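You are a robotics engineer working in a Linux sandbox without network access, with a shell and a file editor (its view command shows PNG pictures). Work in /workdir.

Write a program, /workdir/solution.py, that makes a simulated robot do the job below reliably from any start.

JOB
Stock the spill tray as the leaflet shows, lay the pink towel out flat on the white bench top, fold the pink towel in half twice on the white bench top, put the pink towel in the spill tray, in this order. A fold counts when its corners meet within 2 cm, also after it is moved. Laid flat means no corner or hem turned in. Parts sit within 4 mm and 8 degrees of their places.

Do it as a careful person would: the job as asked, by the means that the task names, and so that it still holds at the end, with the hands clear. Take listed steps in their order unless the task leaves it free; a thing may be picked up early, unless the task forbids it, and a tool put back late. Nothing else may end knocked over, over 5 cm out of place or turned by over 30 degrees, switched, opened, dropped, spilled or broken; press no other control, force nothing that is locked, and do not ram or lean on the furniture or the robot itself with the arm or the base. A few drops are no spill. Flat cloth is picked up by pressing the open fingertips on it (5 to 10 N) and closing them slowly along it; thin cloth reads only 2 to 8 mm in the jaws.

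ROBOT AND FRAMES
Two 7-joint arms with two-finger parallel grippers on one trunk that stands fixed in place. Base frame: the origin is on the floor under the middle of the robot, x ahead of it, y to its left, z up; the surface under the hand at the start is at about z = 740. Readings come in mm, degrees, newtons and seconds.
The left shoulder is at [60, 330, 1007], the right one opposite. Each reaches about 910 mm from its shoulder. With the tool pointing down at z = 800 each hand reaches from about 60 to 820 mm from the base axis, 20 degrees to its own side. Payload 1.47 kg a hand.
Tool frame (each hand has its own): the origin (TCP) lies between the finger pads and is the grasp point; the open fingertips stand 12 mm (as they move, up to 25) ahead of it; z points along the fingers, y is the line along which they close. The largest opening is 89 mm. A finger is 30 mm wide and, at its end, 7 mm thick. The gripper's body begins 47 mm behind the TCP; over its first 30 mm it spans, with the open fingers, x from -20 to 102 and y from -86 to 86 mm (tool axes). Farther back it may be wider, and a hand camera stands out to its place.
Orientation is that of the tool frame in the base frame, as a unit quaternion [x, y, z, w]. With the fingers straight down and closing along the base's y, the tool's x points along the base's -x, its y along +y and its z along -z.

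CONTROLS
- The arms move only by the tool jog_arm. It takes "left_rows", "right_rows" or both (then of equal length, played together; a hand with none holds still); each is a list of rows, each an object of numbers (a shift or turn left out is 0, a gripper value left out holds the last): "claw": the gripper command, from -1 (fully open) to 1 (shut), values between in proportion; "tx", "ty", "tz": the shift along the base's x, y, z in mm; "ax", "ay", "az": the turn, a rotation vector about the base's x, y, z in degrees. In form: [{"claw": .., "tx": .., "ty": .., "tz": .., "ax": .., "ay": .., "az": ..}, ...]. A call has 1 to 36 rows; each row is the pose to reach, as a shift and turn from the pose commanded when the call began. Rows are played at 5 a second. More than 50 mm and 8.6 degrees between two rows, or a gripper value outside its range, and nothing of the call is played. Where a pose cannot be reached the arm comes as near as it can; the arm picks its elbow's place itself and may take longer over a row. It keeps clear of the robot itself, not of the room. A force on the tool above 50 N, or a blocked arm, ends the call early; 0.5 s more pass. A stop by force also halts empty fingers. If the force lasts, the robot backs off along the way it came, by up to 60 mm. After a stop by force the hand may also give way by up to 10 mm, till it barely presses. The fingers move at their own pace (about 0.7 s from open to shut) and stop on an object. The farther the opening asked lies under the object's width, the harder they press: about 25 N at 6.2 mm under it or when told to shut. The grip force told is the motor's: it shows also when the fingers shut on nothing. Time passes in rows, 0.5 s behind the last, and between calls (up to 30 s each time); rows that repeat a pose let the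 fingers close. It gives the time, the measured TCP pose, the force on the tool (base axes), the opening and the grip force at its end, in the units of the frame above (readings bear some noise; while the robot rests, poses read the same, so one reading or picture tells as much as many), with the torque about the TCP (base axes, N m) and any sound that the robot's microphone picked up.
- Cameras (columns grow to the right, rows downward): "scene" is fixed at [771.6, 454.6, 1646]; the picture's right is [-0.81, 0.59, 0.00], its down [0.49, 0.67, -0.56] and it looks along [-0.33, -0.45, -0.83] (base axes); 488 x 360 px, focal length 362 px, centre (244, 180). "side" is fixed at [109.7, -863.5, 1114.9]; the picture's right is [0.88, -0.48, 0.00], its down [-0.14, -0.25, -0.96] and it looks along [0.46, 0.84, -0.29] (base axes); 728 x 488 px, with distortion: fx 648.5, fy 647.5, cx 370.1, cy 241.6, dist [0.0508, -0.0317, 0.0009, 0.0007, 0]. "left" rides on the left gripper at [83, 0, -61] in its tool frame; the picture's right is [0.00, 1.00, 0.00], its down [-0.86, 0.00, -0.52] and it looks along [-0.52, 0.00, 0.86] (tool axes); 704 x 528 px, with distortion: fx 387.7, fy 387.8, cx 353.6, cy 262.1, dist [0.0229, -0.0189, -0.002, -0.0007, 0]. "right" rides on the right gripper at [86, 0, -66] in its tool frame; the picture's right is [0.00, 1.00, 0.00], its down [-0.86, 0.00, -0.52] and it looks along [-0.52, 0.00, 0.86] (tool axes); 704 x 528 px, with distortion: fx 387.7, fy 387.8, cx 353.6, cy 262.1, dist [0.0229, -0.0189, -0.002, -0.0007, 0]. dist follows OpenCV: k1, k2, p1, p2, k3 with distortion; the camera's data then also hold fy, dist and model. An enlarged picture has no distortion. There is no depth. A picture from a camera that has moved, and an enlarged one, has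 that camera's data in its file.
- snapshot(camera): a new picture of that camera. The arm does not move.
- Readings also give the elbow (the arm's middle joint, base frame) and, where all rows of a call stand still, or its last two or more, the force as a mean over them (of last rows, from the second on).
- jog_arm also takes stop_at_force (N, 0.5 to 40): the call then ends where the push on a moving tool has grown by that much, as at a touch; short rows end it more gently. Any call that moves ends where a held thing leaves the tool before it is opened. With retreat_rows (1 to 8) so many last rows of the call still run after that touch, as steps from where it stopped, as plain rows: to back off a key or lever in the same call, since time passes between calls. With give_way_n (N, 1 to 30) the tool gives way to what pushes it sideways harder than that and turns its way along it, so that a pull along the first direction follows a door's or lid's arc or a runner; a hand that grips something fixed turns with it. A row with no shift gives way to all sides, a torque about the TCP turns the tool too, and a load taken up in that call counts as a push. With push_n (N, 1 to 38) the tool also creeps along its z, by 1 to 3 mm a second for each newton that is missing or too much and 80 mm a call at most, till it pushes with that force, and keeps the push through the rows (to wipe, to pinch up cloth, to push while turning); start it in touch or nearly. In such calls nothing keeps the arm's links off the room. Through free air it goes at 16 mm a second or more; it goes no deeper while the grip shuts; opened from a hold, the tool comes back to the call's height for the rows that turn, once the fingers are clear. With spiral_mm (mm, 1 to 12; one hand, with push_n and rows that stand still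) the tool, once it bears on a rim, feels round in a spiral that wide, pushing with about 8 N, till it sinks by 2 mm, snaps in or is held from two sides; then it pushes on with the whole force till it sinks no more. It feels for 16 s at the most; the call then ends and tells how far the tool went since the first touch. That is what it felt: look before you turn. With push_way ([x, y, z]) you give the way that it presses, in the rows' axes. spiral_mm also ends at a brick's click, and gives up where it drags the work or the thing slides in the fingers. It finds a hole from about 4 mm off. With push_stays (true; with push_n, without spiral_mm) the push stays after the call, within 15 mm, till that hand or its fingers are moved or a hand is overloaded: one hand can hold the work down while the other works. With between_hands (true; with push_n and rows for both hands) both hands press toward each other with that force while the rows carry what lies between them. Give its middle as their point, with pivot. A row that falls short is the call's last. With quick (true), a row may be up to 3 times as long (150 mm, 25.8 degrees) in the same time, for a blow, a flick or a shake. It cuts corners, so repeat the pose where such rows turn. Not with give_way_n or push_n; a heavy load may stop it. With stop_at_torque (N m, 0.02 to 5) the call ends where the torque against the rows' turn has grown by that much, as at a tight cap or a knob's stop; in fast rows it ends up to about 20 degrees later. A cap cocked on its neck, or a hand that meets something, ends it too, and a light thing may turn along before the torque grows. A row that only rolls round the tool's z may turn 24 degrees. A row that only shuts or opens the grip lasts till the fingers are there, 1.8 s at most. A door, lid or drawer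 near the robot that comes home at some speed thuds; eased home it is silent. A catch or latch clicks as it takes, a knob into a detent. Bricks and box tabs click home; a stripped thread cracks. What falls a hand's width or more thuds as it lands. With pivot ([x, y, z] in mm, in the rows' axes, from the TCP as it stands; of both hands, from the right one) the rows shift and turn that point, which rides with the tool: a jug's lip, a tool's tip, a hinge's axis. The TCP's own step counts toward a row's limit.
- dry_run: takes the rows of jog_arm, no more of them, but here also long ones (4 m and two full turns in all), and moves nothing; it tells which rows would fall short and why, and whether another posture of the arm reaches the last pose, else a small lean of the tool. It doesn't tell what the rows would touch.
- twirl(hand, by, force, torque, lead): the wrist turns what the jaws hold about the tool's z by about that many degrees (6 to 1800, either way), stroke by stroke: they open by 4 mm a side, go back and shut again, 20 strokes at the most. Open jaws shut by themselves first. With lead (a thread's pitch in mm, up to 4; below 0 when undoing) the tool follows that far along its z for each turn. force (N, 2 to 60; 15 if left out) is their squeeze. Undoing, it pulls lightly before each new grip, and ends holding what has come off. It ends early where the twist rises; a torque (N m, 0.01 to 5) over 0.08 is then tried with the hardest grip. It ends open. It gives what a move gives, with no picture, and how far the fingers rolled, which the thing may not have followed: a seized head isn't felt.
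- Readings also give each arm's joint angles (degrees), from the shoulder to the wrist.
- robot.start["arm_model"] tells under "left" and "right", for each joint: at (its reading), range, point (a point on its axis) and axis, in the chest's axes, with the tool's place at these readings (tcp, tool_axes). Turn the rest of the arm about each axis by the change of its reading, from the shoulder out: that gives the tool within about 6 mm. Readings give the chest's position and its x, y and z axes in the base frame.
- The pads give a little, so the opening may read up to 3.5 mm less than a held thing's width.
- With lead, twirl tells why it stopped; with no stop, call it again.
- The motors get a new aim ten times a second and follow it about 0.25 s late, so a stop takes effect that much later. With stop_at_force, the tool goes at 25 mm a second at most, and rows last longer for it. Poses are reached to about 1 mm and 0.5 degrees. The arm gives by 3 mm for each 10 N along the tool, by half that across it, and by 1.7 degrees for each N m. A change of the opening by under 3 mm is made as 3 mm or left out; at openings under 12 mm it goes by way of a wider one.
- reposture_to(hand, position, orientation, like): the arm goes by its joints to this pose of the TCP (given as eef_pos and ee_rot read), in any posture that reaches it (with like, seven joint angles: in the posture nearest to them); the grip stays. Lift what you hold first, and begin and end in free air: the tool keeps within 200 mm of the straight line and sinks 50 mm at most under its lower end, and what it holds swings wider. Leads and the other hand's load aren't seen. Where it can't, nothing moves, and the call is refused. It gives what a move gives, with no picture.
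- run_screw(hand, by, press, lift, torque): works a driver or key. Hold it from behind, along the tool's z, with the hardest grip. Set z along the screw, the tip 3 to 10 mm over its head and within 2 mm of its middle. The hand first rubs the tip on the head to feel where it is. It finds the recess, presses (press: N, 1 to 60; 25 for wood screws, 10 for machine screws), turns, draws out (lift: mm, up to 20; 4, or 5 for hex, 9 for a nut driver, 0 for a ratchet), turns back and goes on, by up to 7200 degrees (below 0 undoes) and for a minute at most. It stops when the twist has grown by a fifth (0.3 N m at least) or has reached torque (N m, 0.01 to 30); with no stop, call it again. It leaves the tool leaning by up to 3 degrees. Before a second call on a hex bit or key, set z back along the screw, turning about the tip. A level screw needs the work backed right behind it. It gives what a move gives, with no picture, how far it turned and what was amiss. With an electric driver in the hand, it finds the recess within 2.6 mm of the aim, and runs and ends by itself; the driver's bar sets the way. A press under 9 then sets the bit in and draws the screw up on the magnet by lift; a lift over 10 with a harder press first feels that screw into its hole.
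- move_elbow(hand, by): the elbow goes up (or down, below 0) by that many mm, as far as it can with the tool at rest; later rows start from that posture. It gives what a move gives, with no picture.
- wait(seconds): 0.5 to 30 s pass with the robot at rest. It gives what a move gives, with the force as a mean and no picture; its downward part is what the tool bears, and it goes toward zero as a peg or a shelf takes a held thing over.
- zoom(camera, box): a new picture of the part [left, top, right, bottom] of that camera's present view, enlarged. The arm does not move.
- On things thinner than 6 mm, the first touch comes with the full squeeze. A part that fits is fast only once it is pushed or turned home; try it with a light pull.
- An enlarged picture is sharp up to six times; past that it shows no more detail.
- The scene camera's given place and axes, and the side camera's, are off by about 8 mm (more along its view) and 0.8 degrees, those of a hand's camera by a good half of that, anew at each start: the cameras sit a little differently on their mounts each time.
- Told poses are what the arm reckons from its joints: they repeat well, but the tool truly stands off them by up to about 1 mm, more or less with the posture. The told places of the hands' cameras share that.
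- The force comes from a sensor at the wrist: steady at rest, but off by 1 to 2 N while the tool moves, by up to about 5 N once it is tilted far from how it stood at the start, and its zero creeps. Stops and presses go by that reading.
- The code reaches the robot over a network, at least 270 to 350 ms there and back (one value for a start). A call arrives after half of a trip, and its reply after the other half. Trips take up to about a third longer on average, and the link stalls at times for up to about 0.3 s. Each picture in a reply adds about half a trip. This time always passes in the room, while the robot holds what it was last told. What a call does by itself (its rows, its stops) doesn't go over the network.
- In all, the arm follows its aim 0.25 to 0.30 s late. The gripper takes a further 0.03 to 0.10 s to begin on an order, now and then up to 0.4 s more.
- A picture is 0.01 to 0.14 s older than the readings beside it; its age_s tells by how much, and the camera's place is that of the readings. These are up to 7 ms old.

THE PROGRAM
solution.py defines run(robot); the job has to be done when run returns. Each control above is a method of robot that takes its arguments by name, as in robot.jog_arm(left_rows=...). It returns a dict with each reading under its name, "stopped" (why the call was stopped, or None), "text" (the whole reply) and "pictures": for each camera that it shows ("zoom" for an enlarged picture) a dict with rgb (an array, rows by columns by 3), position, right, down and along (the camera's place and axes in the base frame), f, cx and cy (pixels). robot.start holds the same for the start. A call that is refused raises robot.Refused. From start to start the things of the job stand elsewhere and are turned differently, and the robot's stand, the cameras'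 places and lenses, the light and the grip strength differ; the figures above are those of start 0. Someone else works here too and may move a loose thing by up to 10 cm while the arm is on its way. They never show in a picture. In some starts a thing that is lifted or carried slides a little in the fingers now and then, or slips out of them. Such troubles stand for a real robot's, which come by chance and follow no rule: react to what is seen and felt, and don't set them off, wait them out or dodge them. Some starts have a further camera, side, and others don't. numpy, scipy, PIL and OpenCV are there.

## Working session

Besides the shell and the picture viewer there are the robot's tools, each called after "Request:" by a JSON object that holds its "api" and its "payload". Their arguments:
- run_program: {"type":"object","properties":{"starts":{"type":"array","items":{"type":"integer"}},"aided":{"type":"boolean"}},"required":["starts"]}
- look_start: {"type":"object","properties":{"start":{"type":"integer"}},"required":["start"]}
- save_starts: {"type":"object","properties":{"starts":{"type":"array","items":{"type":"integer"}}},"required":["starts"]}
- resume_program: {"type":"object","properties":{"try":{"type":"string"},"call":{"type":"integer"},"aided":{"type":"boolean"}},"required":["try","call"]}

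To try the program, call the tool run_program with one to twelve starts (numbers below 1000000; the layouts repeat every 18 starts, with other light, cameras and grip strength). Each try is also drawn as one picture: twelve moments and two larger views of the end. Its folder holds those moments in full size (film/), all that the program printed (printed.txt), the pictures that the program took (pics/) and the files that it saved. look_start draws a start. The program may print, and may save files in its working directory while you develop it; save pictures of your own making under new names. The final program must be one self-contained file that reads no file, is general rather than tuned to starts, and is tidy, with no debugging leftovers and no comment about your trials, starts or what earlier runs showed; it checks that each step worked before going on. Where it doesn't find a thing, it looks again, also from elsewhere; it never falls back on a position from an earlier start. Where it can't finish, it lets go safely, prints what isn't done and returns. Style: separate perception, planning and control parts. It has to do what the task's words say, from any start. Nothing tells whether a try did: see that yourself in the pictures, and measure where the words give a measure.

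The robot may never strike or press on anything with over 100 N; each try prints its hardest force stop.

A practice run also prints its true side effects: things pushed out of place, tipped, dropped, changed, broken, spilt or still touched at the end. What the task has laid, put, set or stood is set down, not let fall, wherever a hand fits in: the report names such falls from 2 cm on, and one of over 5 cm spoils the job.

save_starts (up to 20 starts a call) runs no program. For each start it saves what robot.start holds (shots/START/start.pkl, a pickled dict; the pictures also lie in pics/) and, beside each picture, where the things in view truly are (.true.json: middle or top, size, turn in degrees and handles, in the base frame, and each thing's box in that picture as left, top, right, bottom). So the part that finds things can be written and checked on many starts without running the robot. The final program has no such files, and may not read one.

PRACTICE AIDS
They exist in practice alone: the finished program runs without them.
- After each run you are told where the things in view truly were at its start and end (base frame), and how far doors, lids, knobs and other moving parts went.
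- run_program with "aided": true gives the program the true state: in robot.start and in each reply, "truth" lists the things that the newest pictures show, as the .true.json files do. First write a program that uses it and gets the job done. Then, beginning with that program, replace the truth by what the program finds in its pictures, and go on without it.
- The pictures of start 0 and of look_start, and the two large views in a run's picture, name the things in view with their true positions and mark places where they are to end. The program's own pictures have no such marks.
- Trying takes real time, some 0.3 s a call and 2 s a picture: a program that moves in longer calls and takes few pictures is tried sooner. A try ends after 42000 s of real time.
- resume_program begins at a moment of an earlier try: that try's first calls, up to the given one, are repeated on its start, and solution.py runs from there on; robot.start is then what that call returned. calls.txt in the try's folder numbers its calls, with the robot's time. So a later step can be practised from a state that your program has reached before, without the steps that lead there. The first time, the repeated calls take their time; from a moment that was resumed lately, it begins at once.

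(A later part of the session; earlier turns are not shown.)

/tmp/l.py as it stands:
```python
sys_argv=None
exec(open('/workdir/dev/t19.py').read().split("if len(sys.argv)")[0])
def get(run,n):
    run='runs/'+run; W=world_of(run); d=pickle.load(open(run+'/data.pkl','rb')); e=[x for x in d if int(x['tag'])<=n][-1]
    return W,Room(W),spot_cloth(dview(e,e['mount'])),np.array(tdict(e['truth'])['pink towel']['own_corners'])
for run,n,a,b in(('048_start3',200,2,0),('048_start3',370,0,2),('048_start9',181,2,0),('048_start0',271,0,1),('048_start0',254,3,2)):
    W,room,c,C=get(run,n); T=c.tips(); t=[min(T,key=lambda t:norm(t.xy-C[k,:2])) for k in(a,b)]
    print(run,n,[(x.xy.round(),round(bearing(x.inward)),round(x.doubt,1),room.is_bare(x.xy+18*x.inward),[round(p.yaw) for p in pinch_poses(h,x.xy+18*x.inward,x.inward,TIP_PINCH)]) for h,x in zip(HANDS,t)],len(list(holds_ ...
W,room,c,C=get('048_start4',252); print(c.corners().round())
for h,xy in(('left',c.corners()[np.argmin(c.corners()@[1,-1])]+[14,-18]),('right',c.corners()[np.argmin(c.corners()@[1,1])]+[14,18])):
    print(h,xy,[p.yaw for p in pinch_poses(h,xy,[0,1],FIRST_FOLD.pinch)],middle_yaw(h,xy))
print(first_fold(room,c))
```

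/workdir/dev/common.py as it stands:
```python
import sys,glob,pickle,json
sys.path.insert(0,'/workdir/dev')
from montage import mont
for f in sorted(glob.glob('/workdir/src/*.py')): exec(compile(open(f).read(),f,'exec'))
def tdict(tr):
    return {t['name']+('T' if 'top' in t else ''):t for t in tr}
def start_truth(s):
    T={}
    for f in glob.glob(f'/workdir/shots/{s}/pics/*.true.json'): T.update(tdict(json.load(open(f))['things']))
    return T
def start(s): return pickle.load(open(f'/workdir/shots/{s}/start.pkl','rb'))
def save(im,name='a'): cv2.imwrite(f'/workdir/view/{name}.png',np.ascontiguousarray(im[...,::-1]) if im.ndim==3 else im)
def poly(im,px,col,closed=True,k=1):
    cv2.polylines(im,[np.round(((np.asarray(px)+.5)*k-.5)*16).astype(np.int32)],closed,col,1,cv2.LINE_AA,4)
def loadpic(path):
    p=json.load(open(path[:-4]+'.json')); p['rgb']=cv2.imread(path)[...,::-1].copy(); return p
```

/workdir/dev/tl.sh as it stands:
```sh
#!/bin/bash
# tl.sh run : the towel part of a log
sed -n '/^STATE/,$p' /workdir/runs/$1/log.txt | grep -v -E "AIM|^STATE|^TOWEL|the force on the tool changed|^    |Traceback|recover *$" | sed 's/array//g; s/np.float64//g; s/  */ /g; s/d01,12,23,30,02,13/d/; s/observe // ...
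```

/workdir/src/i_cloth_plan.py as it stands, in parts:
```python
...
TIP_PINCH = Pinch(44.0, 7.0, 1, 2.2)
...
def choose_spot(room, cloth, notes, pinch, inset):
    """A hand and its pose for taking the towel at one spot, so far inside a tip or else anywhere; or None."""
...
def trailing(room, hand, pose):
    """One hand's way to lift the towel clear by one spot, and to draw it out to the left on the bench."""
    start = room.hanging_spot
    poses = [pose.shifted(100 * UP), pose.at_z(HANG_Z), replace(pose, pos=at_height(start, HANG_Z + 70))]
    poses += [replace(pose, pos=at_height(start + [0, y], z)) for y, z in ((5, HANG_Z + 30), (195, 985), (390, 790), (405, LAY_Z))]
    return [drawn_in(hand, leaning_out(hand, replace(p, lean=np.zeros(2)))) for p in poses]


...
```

```bash
cd /workdir && dev/tl.sh 048_start3 | sed -n 1,7p; python - <<'E'
exec(open('/tmp/l.py').read().split('for run,n,a,b')[0])
for n in(183,200):
    W,room,c,C=get('048_start3',n); print(C); h,p=choose_spot(room,c,[],TIP_PINCH,18); print(h,p.pos,p.yaw,[q.pos.round().tolist() for q in trailing(room,h,p)])
E
cat dev/t3.py | head -20
```

```text
 [183 t368] f0 cover 0.35 mid [341 -15] ang 6 sides [233 79 272 162] mis [197 39 32] dbt 5.0 | open 0.35 top 797 z[0, 0, 3, 0] d [138, 156, 278, 152, 166, 291]
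 [187] press {'l': (8.5, (766.8), (4.52))}
 [197 t405] shake_out 
 [200 t411] f0 cover 0.55 mid [419 221] ang 0 sides [388 71 368 169] mis [205 99 116] dbt 7.6 | open 0.55 top 774 z[0, 7, 31, 0] d [203, 260, 350, 166, 423, 90]
 [204] press {'l': (4.8, (767.4), (5.37))}
 [214 t447] shake_out 
 [217 t453] f0 cover 0.45 mid [409 216] ang -2 sides [361 85 323 137] mis [191 54 57] dbt 8.0 | open 0.44 top 770 z[22, 19, 5, 0] d [269, 63, 189, 159, 327, 126]
[[ 371.   -8.  743.]
 [ 414. -140.  743.]
 [ 258. -130.  746.]
 [ 329.  139.  743.]]
left [ 258.83 -111.87  768.3 ] 72.86939975094369 [[259.0, -112.0, 868.0], [259.0, -112.0, 1160.0], [406.0, -30.0, 1230.0], [406.0, -25.0, 1190.0], [406.0, 165.0, 985.0], [406.0, 360.0, 790.0], [406.0, 375.0, 772.0]]
[[437.  34. 743.]
 [329. 207. 750.]
 [405. 456. 774.]
 [296. 123. 743.]]
left [437.09  53.5  768.3 ] 82.3309817748648 [[437.0, 53.0, 868.0], [437.0, 53.0, 1160.0], [406.0, -30.0, 1230.0], [406.0, -25.0, 1190.0], [406.0, 165.0, 985.0], [406.0, 360.0, 790.0], [406.0, 375.0, 772.0]]
exec(open('/workdir/dev/common.py').read())
import time
np.set_printoptions(suppress=True,linewidth=200,precision=2)
def dview(e,mount=None):
    h=e['cam']; r=e['reading']
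    hp=Pose.from_axes(r[h+'_eef_pos'],Rotation.from_quat(r[h+'_ee_rot']).as_matrix(),0) if h in HANDS else None
    return View(e['pic'],e.get('white') if e.get('white') is not None else white_of(e['pic']['rgb']),mount,hp,r.get(h+'_opening'))
if __name__=='__main__':
  for s in range(18):
    T=start_truth(s); t=T['spill tray']; t0=time.process_time()
    p=spot_tray(View(start(s)['pictures']['scene']))
    print(s,p and (p.xy-t['centre'][:2],wrap(p.yaw-t['yaw'])),round(time.process_time()-t0,2))
  for s in (0,4,8):
    d=pickle.load(open(f'runs/003_start{s}/data.pkl','rb'))
    T=start_truth(s); t=T['spill tray']
    vs=[dview(d[i]) for i in range(4)]
    p0=spot_tray(View(start(s)['pictures']['scene']))
    ps=[spot_tray(v,p0) for v in vs]
    print([(p.xy-t['centre'][:2],wrap(p.yaw-t['yaw'])) for p in ps])
    p=Place(np.mean([p.xy for p in ps],0),np.mean([p.yaw for p in ps])); t0=time.process_time()
```

```bash
cd /workdir; wc -l src/*.py dev/*.py dev/*.sh; cat src/r_towel.py
```

```text
   234 src/a_geometry.py
   139 src/b_things.py
   225 src/c_percept.py
   210 src/d_percept2.py
   115 src/e_cloth.py
   288 src/h_plan.py
   369 src/i_cloth_plan.py
   137 src/m_control.py
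   141 src/p_bench.py
   188 src/q_stock.py
   276 src/r_towel.py
    16 dev/common.py
    13 dev/crop.py
     4 dev/ed.py
     9 dev/m2.py
     8 dev/m3.py
    18 dev/montage.py
    21 dev/obs.py
     8 dev/rcrop.py
    12 dev/show.py
    19 dev/sq.py
    13 dev/t1.py
    20 dev/t10.py
    27 dev/t11.py
    15 dev/t12.py
    11 dev/t13.py
     8 dev/t14.py
    25 dev/t15.py
    11 dev/t16.py
     9 dev/t17.py
    11 dev/t18.py
    16 dev/t19.py
    26 dev/t2.py
    37 dev/t3.py
    17 dev/t4.py
    26 dev/t5.py
    14 dev/t6.py
    13 dev/t7.py
    15 dev/t8.py
    10 dev/t9.py
     8 dev/x_all.py
     0 dev/x_carry.py
    99 dev/x_carry_old.py
    31 dev/x_e1.py
    30 dev/x_e2.py
    20 dev/x_e3.py
    32 dev/x_e4.py
    21 dev/x_e5.py
    19 dev/x_e6.py
    39 dev/x_gather.py
    15 dev/x_res.py
    60 dev/x_spy.py
    10 dev/x_stock.py
    60 dev/x_towel.py
    65 dev/x_tw.py
     1 dev/x_var.py
     8 dev/zooms.py
     3 dev/build.sh
     3 dev/lg.sh
    23 dev/res.sh
     3 dev/tl.sh
     2 dev/var.sh
  3326 total


# ======================================================================================
# The job: the towel
# ======================================================================================

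EMPTY_READING = 2.0
FOUR_LAYERS = (7.5, 24.0)
TAUT_FORCE = 0.7
DIAGONAL_SPAN = 420.0
SURE = -10.0
MOST_GOES = 30


class Mishap(Exception):
    """The towel was not as expected, or was missed or lost."""


class TowelHands:
    """Looking at the towel, and taking, moving and letting go of it."""

    def __init__(self, worker):
        self.worker, self.rig, self.world = worker, worker.rig, worker.world
        self.pinched_at = {}

    def observe(self, folds=0):
        """The whole towel, seen from above."""
        for attempt in range(8):
            if self.world.towel is None:
                self.search()
            box = cv2.boxPoints(cv2.minAreaRect(self.world.towel.astype(np.float32)))
            level = (self.world.levels_at(box.mean(0)) + [BENCH_Z])[0]
            middle = at_height(box.mean(0), level)
            hand = "left" if middle[1] > -110 else "right"
            easy = middle_yaw(hand, middle)
            yaw = easy + wrap(bearing(min(box[1] - box[0], box[2] - box[1], key=norm)) - easy, 180)
            pose = viewing(hand, middle, 430 + 25 * (attempt // 2), yaw + 30 * (attempt // 3), slant=24)
            cloth = spot_cloth(self.worker.look_from_above(hand, pose), 2 ** folds * TOWEL_LAYER, level)
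            self.world.towel = cloth and hull_of(cloth.outline)
            if cloth and cloth.is_whole and (norm(cloth.middle - middle[:2]) < 70 or attempt > 1):
                return cloth
        raise Trouble("the towel could not be seen as a whole")

    def search(self):
        for hand in HANDS:
            cloths = [cloth for cloth in map(spot_cloth, self.worker.sweep(hand)) if cloth and cloth.cover > 0.12]
            if cloths:
                self.world.towel = hull_of(max(cloths, key=lambda cloth: cloth.cover).outline)
                return
        raise Trouble("the towel was not found")

    def holding(self):
        return [hand for hand in HANDS if EMPTY_READING < self.rig.opening(hand) < 24]

    def approach(self, poses):
        """Bring these hands over their poses, open; the other one stays out of the way."""
        for hand in HANDS:
            if hand not in poses:
                self.worker.park(hand)
        for hand, pose in poses.items():
            self.worker.swing_over(hand, pose)
        if self.rig.follow({hand: [pose.shifted(LOOK_BACK * UP)] for hand, pose in poses.items()},
                           openings=dict.fromkeys(poses, FULL_OPENING)):
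            raise Mishap

    def check_place(self, cloth, poses, layers):
        """How far from where it was seen each hand finds the towel, from just over its pose."""
        self.approach(poses)
        shifts = {}
        for hand, pose in poses.items():
            near = spot_cloth(self.rig.look(hand), layers * TOWEL_LAYER)
            shifts[hand] = near and near.shift_from(cloth, pose.pos[:2])
            if shifts[hand] is None:
                raise Mishap
        return shifts

    def take(self, cloth, poses, pinch):
        """Pinch the towel, if it still lies as it was seen. Returns how far from there each hand found it."""
        shifts = self.check_place(cloth, poses, pinch.layers)
        self.pinch({hand: pose.shifted(shifts[hand]) for hand, pose in poses.items()}, pinch)
        return shifts

    def pinch(self, poses, pinch):
        """Press the open fingertips on the cloth and close them slowly along it."""
        openings = [pinch.opening] * 10 + list(np.arange(pinch.opening - 4, 11.9, -4)) + [0.0] * 4
        self.rig.follow({hand: [pose.shifted((20 + 2 * pinch.layers) * UP)] for hand, pose in poses.items()},
                        speed=150, openings=dict.fromkeys(poses, pinch.opening))
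        self.rig.press(poses, openings, pinch.push)
        self.pinched_at = poses
        if any(self.rig.opening(hand) < pinch.least for hand in poses):
            self.release(poses, pinch.opening)
            raise Mishap

    def scoop(self, cloth, spine):
        """Slide a finger of the right hand under the folded towel's fold, and shut on all its layers."""
        shift = self.check_place(cloth, {"right": spine.pose(*SCOOP[0])}, 4)["right"]
        self.pinched_at = {}
        spine = replace(spine, pos=spine.pos + at_height(shift, 0.0))
        self.rig.move("right", spine.pose(*SCOOP[0]), opening=SCOOP[0][3])
        self.rig.move("right", *spine.poses(SCOOP[1:]), speed=40)
        self.rig.play("right", spine.poses(CLAMP + CLAMP[-1:]), [step[3] for step in CLAMP[:-1]] + [0.0, 0.0], repeat=2)
        if not FOUR_LAYERS[0] < self.rig.opening("right") < FOUR_LAYERS[1]:
            self.let_go(spine)
            raise Mishap
        return spine

    def let_go(self, spine):
        """Open the upper finger, and draw the lower one out from under the fold."""
        self.rig.play("right", spine.poses(LET_GO), [step[3] for step in LET_GO], repeat=2)
        self.leave(["right"])

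    def carry(self, paths, speed=120.0):
        if self.rig.follow(paths, speed) or any(self.rig.opening(hand) < EMPTY_READING for hand in paths):
            raise Mishap

    def release(self, hands, opening, onward=(0.0, 0.0)):
        """Open the fingers slowly, and lift them off the towel."""
        self.rig.open_slowly(hands, opening)
        self.leave(hands, onward)

    def smooth_down(self, hands, drifts=None):
        """Let go with the fingertips lightly on the cloth, so that they smooth out the pleat of the pinch."""
        self.rig.press(hands, [0.0] * 3 + list(np.linspace(14.0, 62.0, 10)), 2.5, drifts)
        self.leave(hands)

    def leave(self, hands, onward=(0.0, 0.0)):
        self.rig.follow({hand: [drawn_in(hand, self.rig.pose(hand).shifted([*onward, z])) for z in (40, 110)]
                         for hand in hands}, speed=100)

    def stretch(self, room, hold, span):
        """Draw the hands apart till the hanging towel is taut between them. Returns their distance."""
        def pull():
            return (self.rig.force("right")[1] - self.rig.force("left")[1]) / 2

        slack = pull()
        while pull() - slack < TAUT_FORCE and span < 440:
            span += 9.0
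            self.carry(hold.paths([hanging(room, span)] * 3))
        return span - max(pull() - slack - 1.0, 0.0) / 0.35

    def put_back(self, hands):
        """Take what these hands still hold back to where they pinched it."""
        self.rig.follow({hand: [self.pinched_at[hand].shifted(z * UP) for z in (40, 4)] for hand in hands}, 120)
        self.smooth_down(hands)

    def trail(self, room, hand):
        """Hang the towel from one hand and draw it out on the bench; the other hand lets go."""
        self.rig.grip({OTHER[hand]: FULL_OPENING})
        self.worker.park(OTHER[hand])
        path = trailing(room, hand, self.rig.pose(hand))
        self.world.towel = hull_of([pose.pos[:2] + aside for pose in path[-4:] for aside in ([-60, 0], [60, 0])])
        for pose in path:
            if self.rig.opening(hand) > EMPTY_READING:
                self.rig.move(hand, pose, speed=130)
        self.release([hand], TIP_PINCH.opening)


class Folder:
    """Takes the towel through its steps, going back to spreading it whenever its shape is not as it should be."""

    def __init__(self, worker):
        self.worker, self.rig, self.world = worker, worker.rig, worker.world
        self.hands = TowelHands(worker)
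        self.folds = None
        self.fold_ways = [None, None]
        self.notes = []
        self.poor_passes = 0
        self.trailed_from = None

    def finish(self):
        for _ in range(MOST_GOES):
            cloth = self.hands.observe(self.folds or 0)
            if self.folds is None or not cloth.has_folds(self.folds):
                self.folds = 0 if cloth.has_folds(0) else None
            if self.folds == 2:
                self.world.tray = self.worker.find_tray()
                if outside_by(self.world.well, cloth.outline).max() < 6:
                    return
            room = Room(self.world)
            try:
                step = {0: self.fold, 1: self.fold, 2: self.put_in_tray}.get(self.folds)
                if step is None or not step(room, cloth):
                    self.spread(room, cloth)
            except Mishap:
                self.recover(room)
        raise Trouble("the towel would not lie as it should")

    def recover(self, room):
        """Let go of the towel: where it was taken, if it has not come far from there, or else drawn out."""
        holding = self.hands.holding()
        for hand in set(HANDS) - set(holding):
            self.rig.grip({hand: FULL_OPENING})
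            self.worker.park(hand)
        if holding and all(hand in self.hands.pinched_at and self.rig.pose(hand).pos[2] < 920 for hand in holding):
            self.hands.put_back(holding)
        elif holding:
            self.trail(room, holding[0])

    def spread(self, room, cloth):
        """Make one move toward a flat towel. Trailed by a corner, it shows the opposite one; hung by those two,
        it shows the others; and hung by a long side, it can be laid flat."""
        if self.trailed_from is not None:
            tail = max(cloth.outline, key=lambda xy: norm(xy - self.trailed_from))
            self.notes = [(tail, SURE), (self.trailed_from, SURE if norm(tail - self.trailed_from) > 360 else 3.0)]
            self.trailed_from = None
        hold = choose_hold(room, cloth, self.notes) if self.poor_passes < 4 else None
        if hold is None:
            self.shake_out(room, cloth)
        else:
            self.poor_passes += 1.0 if cloth.cover < 0.85 else 0.5
            self.draw_out(room, cloth, hold)

    def draw_out(self, room, cloth, hold):
        """Hang the towel taut between two tips and draw it out on the bench."""
        self.notes = self.notes + [(pose.pos[:2], 1.0) for pose in hold.pinches.values()]
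        self.hands.take(cloth, hold.pinches, TIP_PINCH)
        lines = hold.lifting(room)
        self.hands.carry(hold.paths(lines), 150)
        self.hands.pinched_at = {}
        span = self.hands.stretch(room, hold, lines[-1].span)
        if span > DIAGONAL_SPAN:
            hold = replace(hold, side=-1.0)
        plan = laying(room, hold, span)
        if plan is None:
            raise Mishap
        there, drawing = plan
        self.hands.carry(hold.paths(there), 100)
        self.world.towel = hull_of([line.spot(hand)[:2] for line in (drawing[0], drawing[-1]) for hand in HANDS])
        self.hands.carry(hold.paths(drawing))
        self.notes = [(self.rig.pose(hand).pos[:2], SURE if span > DIAGONAL_SPAN else 1.2) for hand in HANDS]
        self.rig.follow({hand: [self.rig.pose(hand).at_z(LAY_Z - 3)] for hand in HANDS}, speed=60)
        self.hands.smooth_down(HANDS, {hand: 0.4 * hold.outward(hand) for hand in HANDS})

    def shake_out(self, room, cloth):
        """Hang the towel from one spot of its top layer and trail it along the bench."""
        pinch, inset = (TOP_PINCH, 50.0) if cloth.cover < 0.27 else (TIP_PINCH, TIP_INSET)
        choice = choose_spot(room, cloth, self.notes, pinch, inset)
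        if choice is None:
            raise Trouble("no hand can get at the towel")
        hand, pose = choice
        self.notes = self.notes + [(pose.pos[:2], 3.0)]
        self.hands.approach({hand: pose})
        self.hands.pinch({hand: pose}, pinch)
        self.trail(room, hand)

    def trail(self, room, hand):
        self.hands.trail(room, hand)
        self.trailed_from, self.poor_passes = self.rig.pose(hand).pos[:2], 0

    def fold(self, room, cloth):
        """Make the next fold. False if the towel does not lie where that can be done."""
        fold = (FIRST_FOLD, SECOND_FOLD)[self.folds]
        plan = second_fold(room, cloth, self.fold_ways[0]) if self.folds else first_fold(room, cloth)
        if plan is None:
            return False
        paths, way = plan
        shifts = self.hands.take(cloth, {hand: path[0] for hand, path in paths.items()}, fold.pinch)
        self.hands.carry({hand: [pose.shifted(shifts[hand]) for pose in path[1:]] for hand, path in paths.items()})
        self.hands.release(paths, fold.release, fold.onward * way)
        self.fold_ways[self.folds] = way
        self.folds += 1
        self.notes = []
        return True

    def put_in_tray(self, room, cloth):
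        """Lift the folded towel by its fold and lay it in the tray's well. False if it does not lie for that."""
        plan = into_tray(room, cloth, self.fold_ways[1])
        if plan is None:
            return False
        start, goal = self.hands.scoop(cloth, plan[0]), plan[1]
        up, down = ([leaning_out("right", pose) for pose in poses] for poses in (start.poses(LIFT), goal.poses(LAY)))
        self.hands.carry({"right": up + swinging(up[-1], down[0]) + down[:2]}, 100)
        self.world.towel = self.world.well
        self.hands.carry({"right": down[2:]}, 70)
        self.hands.let_go(goal)
        return True
```

```bash
cd /workdir; cat src/i_cloth_plan.py
```

```text
# ======================================================================================
# Planning: room for handling the towel
# ======================================================================================

HANG_Z = 1160.0
LAY_Z = 772.0
ARMS_APART = 160.0


@dataclass(frozen=True)
class Pinch:
    """How cloth is taken: from which opening, with what push, on how many layers, and the least it then reads."""
    opening: float
    push: float
    layers: int
    least: float

    @property
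    def z(self):
        return BENCH_Z + fingertip_lead(0) + 0.55 * self.layers * TOWEL_LAYER


def pinch_poses(hand, xy, way, pinch):
    """The poses at xy that close across this way, the one that winds the wrist less first."""
    middle = middle_yaw(hand, xy)
    yaws = sorted((wound(hand, xy, bearing(way) + turn) for turn in (0, 180)), key=lambda yaw: abs(yaw - middle))
    return [pose for pose in (Pose(at_height(xy, pinch.z), yaw) for yaw in yaws) if can_take(hand, pose)]


def leaning_out(hand, pose):
    """The pose, its fingers leant away from the shoulder if the arm needs that to reach it."""
    outward = unit((pose.pos - SHOULDER[hand])[:2])
    leant = (replace(pose, lean=pose.lean + angle * outward) for angle in np.arange(0.0, 31.0, 3.0))
    return next((option for option in leant if in_reach(hand, option.shifted(10 * outward))), pose)


class Room:
    """The space that the towel and the hands have on the bench."""

    def __init__(self, world):
        self.world = world
        self.obstacles = Obstacles(world.solids(towel=False))

    def is_bare(self, xy):
        """Whether this is a spot of the bench top itself."""
        return xy[0] > self.world.front_x + 8 and self.world.levels_at(xy) != [] and outside_by(
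            rectangle(TRAY_SIZE), self.world.tray.to_local(xy))[0] > 0

    def fits(self, paths, opening, gap=8.0):
        """Whether the hands can go these ways in step, clear of the things on the bench and of each other."""
        if not all(can_take(hand, pose) for hand, path in paths.items() for pose in path):
            return False
        points = hand_points(opening)
        for poses in zip(*paths.values()):
            bodies = [pose.to_base(points) for pose in poses]
            arms = [np.linspace(SHOULDER[hand][:2], pose.pos[:2], 20) for hand, pose in zip(paths, poses)]
            if self.obstacles.gap(bodies) < gap or len(poses) == 2 and (
                    least_distance(*arms) < ARMS_APART or least_distance(*bodies) < 25):
                return False
        return True

    def fits_pinch(self, poses, pinch):
        return (self.fits({hand: [pose] for hand, pose in poses.items()}, pinch.opening)
                and self.fits({hand: [pose.shifted(LOOK_BACK * UP)] for hand, pose in poses.items()}, FULL_OPENING))

    @property
    def hanging_spot(self):
        """Where the right hand holds the towel up: well over the bench, and left of the tray."""
        return np.array([min(self.world.front_x + 190, 470.0),
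                         max(tray_solid(self.world.tray)[:, 1].max() + 60, -30.0)])


def least_distance(first, second):
    return cKDTree(first).query(second)[0].min()


# ======================================================================================
# Planning: spreading the towel
# ======================================================================================

TIP_PINCH = Pinch(44.0, 7.0, 1, 2.2)
TOP_PINCH = Pinch(36.0, 6.5, 1, 2.2)
TIP_INSET = 18.0
TAUT_SHORTFALL = 48.0
FARTHEST_X = 675.0


@dataclass(frozen=True)
class Line:
    """Two hands side by side: their middle, the bearing from the right one to the left one, and their distance."""
    middle: np.ndarray
    way: float
    span: float

    def spot(self, hand):
        return self.middle + at_height(SIDE[hand] * self.span / 2 * heading(self.way), 0.0)

    def toward(self, other, share):
        return Line(*(a + share * (b - a) for a, b in
                      ((self.middle, other.middle), (self.way, other.way), (self.span, other.span))))


@dataclass(frozen=True)
class Hold:
    """The towel held by two tips. side is 1 where its body lies to the left of the line, else -1; the yaws,
    counted from the line's bearing, point each hand along its corner's diagonal."""
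    pinches: dict
    line: Line
    side: float
    yaws: dict

    def paths(self, lines):
        return {hand: [leaning_out(hand, Pose(line.spot(hand), line.way + self.yaws[hand])) for line in lines]
                for hand in HANDS}

    def outward(self, hand):
        """The way that a hand's corner points when the towel is laid down."""
        return unit([self.side, SIDE[hand]])

    def lifting(self, room):
        """The lines from the pinches up to where the towel hangs free."""
        span = min(self.line.span, 330.0) - 14
        low = Line(self.line.middle + 70 * UP, self.line.way, span)
        high = replace(low, middle=low.middle + 170 * UP)
        return [low] + [high.toward(hanging(room, span), share) for share in np.linspace(0, 1, 7)]


def hanging(room, span):
    return Line(at_height(room.hanging_spot + [0, span / 2], HANG_Z), 90.0, span)


@dataclass(frozen=True)
class Pair:
    """Two tips; doubt grows as they seem less like the ends of one side, a long one for choice."""
    tips: tuple
    doubt: float


def body_side(cloth, left, right):
    """1 if the towel lies to the left of the line from the right spot to the left one, else -1."""
    return 1.0 if (cloth.middle - right) @ across(left - right) > 0 else -1.0


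def holds_on(room, cloth, tips):
    """The ways in which the hands can take these tips, one each, and hang the towel up."""
    spots = {hand: tip.xy + TIP_INSET * tip.inward for hand, tip in tips.items()}
    between = spots["left"] - spots["right"]
    line = Line(at_height((spots["left"] + spots["right"]) / 2, TIP_PINCH.z), 90 + wrap(bearing(between) - 90),
                norm(between))
    side = body_side(cloth, spots["left"], spots["right"])
    diagonals = {"right": 45 * side, "left": 180 - 45 * side}
    for poses in itertools.product(*(pinch_poses(hand, spots[hand], tips[hand].inward, TIP_PINCH) for hand in HANDS)):
        pinches = dict(zip(HANDS, poses))
        hold = Hold(pinches, line, side, {
            hand: pose.yaw - line.way + wrap(line.way + diagonals[hand] - bearing(tips[hand].inward))
            for hand, pose in pinches.items()})
        lines = hold.lifting(room) + [hanging(room, 420.0)]
        if (room.fits_pinch(pinches, TIP_PINCH) and room.fits(hold.paths(lines), 10.0)
                and all(laying(room, hold, span) for span in (230.0, 340.0, 450.0))):
            yield hold


def ranked_tips(cloth, notes):
    """The towel's tips, likeliest corner first. Each note is a spot and the doubt that it adds to a tip there."""
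    tips = [replace(tip, doubt=max(tip.doubt + sum(more for spot, more in notes if norm(tip.xy - spot) < 50), 0.3))
            for tip in cloth.tips()]
    return sorted(tips, key=lambda tip: tip.doubt)


def ranked_pairs(cloth, notes):
    """Pairs of tips, best first. How far apart they are tells the more, the more open the towel lies."""
    short_side = np.interp(cloth.cover, [0.7, 0.9], [1.5, 6.0])
    pairs = []
    for first, second in itertools.combinations(ranked_tips(cloth, notes), 2):
        distance = norm(first.xy - second.xy)
        misfit = min(abs(distance - TOWEL_LONG + 6) / 14, abs(distance - TOWEL_SHORT + 6) / 14 + short_side,
                     short_side + 1.5) * np.interp(cloth.cover, [0.35, 0.5], [0.0, 1.0])
        pairs.append(Pair((first, second), first.doubt + second.doubt + (misfit if distance < TOWEL_LONG + 25 else 3.0)))
    return sorted(pairs, key=lambda pair: pair.doubt)


def choose_hold(room, cloth, notes):
    """The best two-handed hold on two likely corners, or None."""
    for pair in ranked_pairs(cloth, notes):
        if pair.doubt < np.interp(cloth.cover, [0.6, 0.8], [4.8, 8.5]) and all(
                room.is_bare(tip.xy + TIP_INSET * tip.inward) for tip in pair.tips):
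            tips = sorted(pair.tips, key=lambda tip: -tip.xy[1])
            for order in (tips, tips[::-1]):
                for hold in holds_on(room, cloth, dict(zip(HANDS, order))):
                    return hold
    return None


def laying(room, hold, span):
    """The lines that take the hanging towel to the bench, and those that draw it out there; or None.

    Drawn away from the robot, it is first let down before the bench's edge, which wipes its lower corners out.
    """
    length = TOWEL_SHORT if span > (TOWEL_LONG + TOWEL_SHORT) / 2 - TAUT_SHORTFALL else TOWEL_LONG
    front, y = room.world.front_x, hanging(room, span).middle[1]
    for shorter, aside in itertools.product((0, 30, 60, 90, 130), (0, 40, 80)):
        if hold.side > 0:
            end = min(front + length + 28, FARTHEST_X) - shorter
            there = [(front - 40, length + 50), (front - 40, length - 75)]
            drawing = [(front + 50, length - 75), (0.45 * front + 0.55 * end, 0.46 * length), (end - 80, 45)]
        else:
            end, start = front + 60, min(front + length + 100, FARTHEST_X) - shorter
            there = [(start, length + 30), (start, length + 5)]
            drawing = [(start - 45, length - 25), ((start + end) / 2, 0.53 * length), (end + 80, 55)]
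        drawing += [(end - 25 * hold.side, 12), (end, 0), (end - 6 * hold.side, 0)]
        there, drawing = ([Line(np.array([x, y + aside, min(LAY_Z + z, HANG_Z)]), 90.0, span) for x, z in steps]
                          for steps in (there, drawing))
        if room.fits(hold.paths(there + drawing), TIP_PINCH.opening):
            return there, drawing
    return None


def choose_spot(room, cloth, notes, pinch, inset):
    """A hand and its pose for taking the towel at one spot, so far inside a tip or else anywhere; or None."""
    spots = [(tip.xy + inset * tip.inward, tip.inward) for tip in ranked_tips(cloth, notes)]
    spots += [(cloth.middle + share * (xy - cloth.middle), unit(cloth.middle - xy))
              for share in (0.7, 0.4, 0.1) for xy in cloth.outline[::25]]
    for (xy, way), hand in itertools.product(spots, HANDS):
        on_rack = TRAY_TOP - BENCH_Z if room.world.levels_at(xy)[-1:] == [TRAY_TOP] else 0.0
        for pose in pinch_poses(hand, xy, way, pinch):
            if xy[0] > room.world.front_x + 12 and room.fits_pinch({hand: pose.shifted(on_rack * UP)}, pinch):
                return hand, pose.shifted(on_rack * UP)
    return None


def trailing(room, hand, pose):
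    """One hand's way to lift the towel clear by one spot, and to draw it out to the left on the bench."""
    start = room.hanging_spot
    poses = [pose.shifted(100 * UP), pose.at_z(HANG_Z), replace(pose, pos=at_height(start, HANG_Z + 70))]
    poses += [replace(pose, pos=at_height(start + [0, y], z)) for y, z in ((5, HANG_Z + 30), (195, 985), (390, 790), (405, LAY_Z))]
    return [drawn_in(hand, leaning_out(hand, replace(p, lean=np.zeros(2)))) for p in poses]


# ======================================================================================
# Planning: folding the towel and putting it in the tray
# ======================================================================================

@dataclass(frozen=True)
class Fold:
    """How an edge is taken over: pinched so far inside it, along an arc so high, to so far short of the other edge,
    where the fingers lean back at a height, open so far, and leave onward by so much."""
    pinch: Pinch
    inset: float
    arc: float
    short: float
    lean: float
    end_z: float
    release: float
    onward: float


FIRST_FOLD = Fold(Pinch(40.0, 7.0, 1, 2.2), 14.0, 90.0, 35.0, 15.0, 780.0, 26.0, 25.0)
SECOND_FOLD = Fold(Pinch(50.0, 7.0, 2, 7.0), 1.0, 125.0, 62.0, 40.0, 792.0, 30.0, 40.0)
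LAYER_CREEP = 5.0


def fold_paths(room, cloth, fold, lanes, way, fingers_across):
    """The hands' ways for a fold, or None. Each lane runs that way from one edge to the other."""
    ends = [(cloth.edge_near(start, -way) + fold.inset * way, cloth.edge_near(end, way) - fold.short * way)
            for start, end in lanes]
    for hands in itertools.permutations(HANDS, len(lanes)):
        for poses in itertools.product(*(pinch_poses(hand, start, fingers_across, fold.pinch)
                                         for hand, (start, _) in zip(hands, ends))):
            paths = {}
            for hand, pose, (_, end) in zip(hands, poses, ends):
                goal = Pose(at_height(end, fold.end_z), pose.yaw, -fold.lean * way)
                paths[hand] = [pose.toward(goal, (1 - np.cos(t)) / 2).shifted(fold.arc * np.sin(t) * UP)
                               for t in np.linspace(0, np.pi, 15)]
            leaving = {hand: path + [path[-1].shifted([*(fold.onward * way), 40])] for hand, path in paths.items()}
            if room.fits_pinch(dict(zip(hands, poses)), fold.pinch) and room.fits(leaving, fold.release):
                return paths
    return None


def away_from_right_hand(cloth):
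    """The direction along the towel's length in which its end lies farther from the right shoulder."""
    corners = cloth.corners()
    along = unit(corners[1] + corners[2] - corners[0] - corners[3])
    return along * np.sign(along @ (cloth.middle - SHOULDER["right"][:2]))


def first_fold(room, cloth):
    """Both hands take a long edge onto the other. The upper layer is laid a little toward the end that will lie
    still in the second fold, in which it creeps the other way. Returns the paths and their way, or None."""
    creep = LAYER_CREEP * away_from_right_hand(cloth)
    for first in ([1, 0], [-1, 0]):
        inward = across(creep) * np.sign(across(creep) @ first)
        corners = cloth.side_facing(inward)
        way, along = unit(corners[2] + corners[3] - corners[0] - corners[1]), unit(corners[1] - corners[0])
        lanes = [(corners[0] + 18 * along, corners[3] + 18 * along + creep),
                 (corners[1] - 18 * along, corners[2] - 18 * along + creep)]
        paths = fold_paths(room, cloth, FIRST_FOLD, lanes, way, along)
        if paths:
            return paths, way
    return None


def second_fold(room, cloth, loose_way):
    """One hand takes the end nearer to the right shoulder onto the other, holding it nearer to the loose edges."""
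    corners = cloth.side_facing(loose_way)
    way = away_from_right_hand(cloth)
    start, end = sorted(corners[:2], key=lambda corner: corner @ way)
    way = unit(end - start)
    inward = across(way) * np.sign(across(way) @ -loose_way)
    paths = fold_paths(room, cloth, SECOND_FOLD, [(start + 58 * inward, end + 58 * inward)], way, way)
    return paths and (paths, way)


# The right hand takes the folded towel by its fold, as with a spatula. Each step gives the place of the lower
# fingertip, ahead of the fold and above the surface, then the fingers' lean toward the towel, and their opening.
SHUT = 10.0
SCOOP = ((15, 60, 38, 62), (15, 5.3, 38, 62), (-14, 5.3, 38, 62))
CLAMP = tuple((-14, 5.8, 38, opening) for opening in np.arange(58.0, SHUT - 1, -4))
LIFT = ((-14, 30, 30, SHUT), (-20, 95, 10, SHUT), (-40, 175, 0, SHUT), (-40, 215, 0, SHUT))
# Its hanging end is let down behind the tray and drawn in over the rim, which sweeps all its layers one way.
LAY = ((-255, 225, 0, SHUT), (-255, 182, 0, SHUT), (-160, 182, 5, SHUT), (-105, 150, 12, SHUT), (-70, 105, 15, SHUT),
       (-42, 55, 15, SHUT), (-26, 22, 15, SHUT), (-20, 8, 15, SHUT))
LET_GO = ((-20, 8, 15, 22), (-19, 8, 15, 34), (-16, 8, 15, 46), (-8, 9, 15, 52), (0, 12, 15, 52), (8, 24, 15, 52))
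FOLD_IN_WELL = 88.0
CARRY_Z = 1075.0


@dataclass(frozen=True)
class Spine:
    """The middle of the folded towel's fold, on the surface; the way that the fold faces; and the hand's yaw there."""
    pos: np.ndarray
    way: np.ndarray
    yaw: float

    def pose(self, ahead, up, lean, opening):
        axes = Pose(self.pos, self.yaw, -lean * self.way).axes
        fingertip = self.pos + at_height(ahead * self.way, up)
        to_middle = opening / 2 * axes[:, 1] * np.sign(axes[:2, 1] @ -self.way)
        return Pose(fingertip + to_middle - fingertip_lead(opening) * axes[:, 2], self.yaw, -lean * self.way)

    def poses(self, steps):
        return [self.pose(*step) for step in steps]


def swinging(start, goal):
    """The right hand's way across, high enough for the hanging towel to clear what stands in the tray."""
    return [drawn_in("right", replace(start.toward(goal, share).at_z(CARRY_Z), lean=np.zeros(2)))
            for share in np.linspace(0, 1, 9)]


def into_tray(room, cloth, loose_way):
    """Where the folded towel's fold lies and where it is to lie in the well, or None."""
    tray = room.world.tray
    corners = cloth.side_facing(-loose_way)
    way = unit(corners[0] + corners[1] - corners[2] - corners[3])
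    edge = at_height(cloth.edge_near((corners[0] + corners[1]) / 2, way), BENCH_Z)
    options = []
    for turn, end, aside in itertools.product((90, -90), (0, 180), (0, -10)):
        start = Spine(edge, way, wound("right", edge, bearing(way) + turn))
        onward = heading(tray.yaw + end)
        xy = tray.to_base(np.add(WELL_CENTRE, [0, aside])) + FOLD_IN_WELL * onward
        goal = Spine(at_height(xy, TRAY_FLOOR), onward, wound("right", xy, bearing(onward) + turn))
        if all(room.fits({"right": [spine.pose(*step)]}, step[3], gap=1.0)
               for spine, steps in ((start, SCOOP), (goal, LAY[2:] + LET_GO)) for step in steps):
            strain = sum(norm(leaning_out("right", pose).lean - pose.lean) for pose in start.poses(LIFT) + goal.poses(LAY))
            options.append((abs(goal.yaw - start.yaw) + 3 * strain - 5 * aside, start, goal))
    return min(options, key=lambda option: option[0])[1:] if options else None
```

```bash
cd /workdir; cat src/e_cloth.py
```

```text
# ======================================================================================
# Perception: the towel
# ======================================================================================

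OUTLINE_STEP = 2.0
# Size and allowed misfit of the towel when flat, folded once and folded twice.
TOWEL_SHAPES = (((TOWEL_LONG, TOWEL_SHORT), (17.0, 16.0, 24.0)),
                ((TOWEL_LONG + 3, TOWEL_SHORT / 2 + 3), (18.0, 14.0, 26.0)),
                ((TOWEL_LONG / 2 + 4, TOWEL_SHORT / 2 + 4), (34.0, 18.0, 26.0)))


@dataclass(frozen=True)
class Tip:
    """A spot where the towel's outline juts out; doubt grows as it looks less like one of its own corners."""
    xy: np.ndarray
    inward: np.ndarray
    doubt: float


@dataclass(frozen=True)
class Cloth:
    """The towel's outline from above, evenly spaced and anticlockwise; seen is False where it may go on unseen."""
    outline: np.ndarray
    seen: np.ndarray

    @property
    def is_whole(self):
        return self.seen.mean() > 0.985

    @property
    def middle(self):
        return middle_of(self.outline)

    @property
    def cover(self):
        return area_of(self.outline) / (TOWEL_LONG * TOWEL_SHORT)

    def tips(self):
        def angles(length):
            before, after = (np.roll(self.outline, int(side * length / OUTLINE_STEP), 0) - self.outline
                             for side in (1, -1))
            ways = [np.degrees(np.arctan2(leg[:, 1], leg[:, 0])) for leg in (before, after)]
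            return (ways[0] - ways[1]) % 360, ways[1]

        (near, _), (middle, onward), (far, _) = angles(10), angles(28), angles(70)
        peaks = (middle < 140) & (middle == ndimage.minimum_filter1d(middle, 25, mode="wrap")) & self.seen
        doubts = np.maximum(near - 100, 0) / 10 + np.abs(middle - 88) / 20 + np.abs(far - 88) / 30
        return [Tip(self.outline[k], heading(onward[k] + middle[k] / 2), float(doubts[k]))
                for k in np.flatnonzero(peaks)]

    def corners(self):
        """Its four outermost points, anticlockwise, the first two being the ends of a long side."""
        box = cv2.boxPoints(cv2.minAreaRect(self.outline.astype(np.float32)))
        along = unit(max(box[1] - box[0], box[2] - box[1], key=norm))
        return self.outline[np.argmax(self.outline @ (rectangle((2, 2)) @ [along, across(along)]).T, 0)]

    def misfit(self, size):
        """By how much it differs from a rectangle of this size: in its sides, its straightness and its diagonals."""
        corners = self.corners()
        sides = np.linalg.norm(np.roll(corners, -1, 0) - corners, axis=1)
        return (np.abs(sides - np.tile(size, 2)).max(), np.abs(outside_by(corners, self.outline)).max(),
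                abs(norm(corners[0] - corners[2]) - norm(corners[1] - corners[3])))

    def has_folds(self, count):
        """Whether it has the shape of the towel lying flat, or folded in half so many times."""
        size, slack = TOWEL_SHAPES[count]
        if count == 0 and (self.cover < 0.96 or sum(tip.doubt < 2.5 for tip in self.tips()) < 4):
            return False
        return bool(np.all(np.less(self.misfit(size), slack)))

    def side_facing(self, way):
        """The corners, beginning with the ends of the side that faces that way."""
        turns = [np.roll(self.corners(), -k, 0) for k in range(4)]
        return max(turns, key=lambda corners: unit(corners[0] + corners[1] - corners[2] - corners[3]) @ way)

    def edge_near(self, xy, outward):
        """The point of the outline that lies on the line through xy in that direction."""
        offsets = self.outline - xy
        near = (np.abs(offsets @ across(outward)) < 12) & (np.abs(offsets @ outward) < 45)
        return xy + outward * (np.median(offsets[near] @ outward) if near.any() else 0.0)

    def shift_from(self, earlier, around):
        """How far the outline around a spot lies from an earlier one; None if it is not the same there."""
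        points = self.outline[self.seen & (np.linalg.norm(self.outline - around, axis=1) < 110)]
        if len(points) < 25:
            return None
        shifts = LevelMap((-16, -16), (17, 17), 1.0).points.reshape(-1, 2)
        misses = np.minimum(cKDTree(earlier.outline).query(points[None] - shifts[:, None])[0], 10).mean(1)
        best = np.argmin(misses + 0.02 * np.linalg.norm(shifts, axis=1))
        return shifts[best] if misses[best] < 5.5 and norm(shifts[best]) < 14 else None


def towel_mask(view):
    mask = cv2.morphologyEx(tint_mask(view, PINK).astype(np.uint8), cv2.MORPH_OPEN, np.ones((2, 2)))
    return cv2.morphologyEx(mask, cv2.MORPH_CLOSE, np.ones((3, 3)))


def spot_cloth(view, thickness=TOWEL_LAYER, level=BENCH_Z):
    """The towel in a picture, or None. Its outline is the foot of its near edges and the top of its far ones."""
    contours = cv2.findContours(towel_mask(view), cv2.RETR_EXTERNAL, cv2.CHAIN_APPROX_NONE)[0]
    if not contours:
        return None
    pixels = max(contours, key=cv2.contourArea)[:, 0].astype(float)
    feet, tops = (view.on_level(pixels, level + z)[:, :2] for z in (TOWEL_LAYER / 2, thickness - TOWEL_LAYER / 2))
    if not 50 ** 2 < area_of(feet) < 1000 ** 2:
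        return None
    onward = ndimage.gaussian_filter1d(feet, 4, axis=0, order=1, mode="wrap")
    points = np.where(((across(onward.T).T * (feet - view.position[:2])).sum(1) < 0)[:, None], tops, feet)
    points = ndimage.gaussian_filter1d(points, 1, axis=0, mode="wrap")
    lengths = np.cumsum(np.linalg.norm(points - np.roll(points, 1, 0), axis=1))
    x, y, seen = (np.interp(np.arange(0, lengths[-1], OUTLINE_STEP), lengths, values, period=lengths[-1])
                  for values in (*points.T, clear_pixels(view, pixels, 2)))
    return Cloth(np.stack([x, y], 1), seen > 0.99)
```

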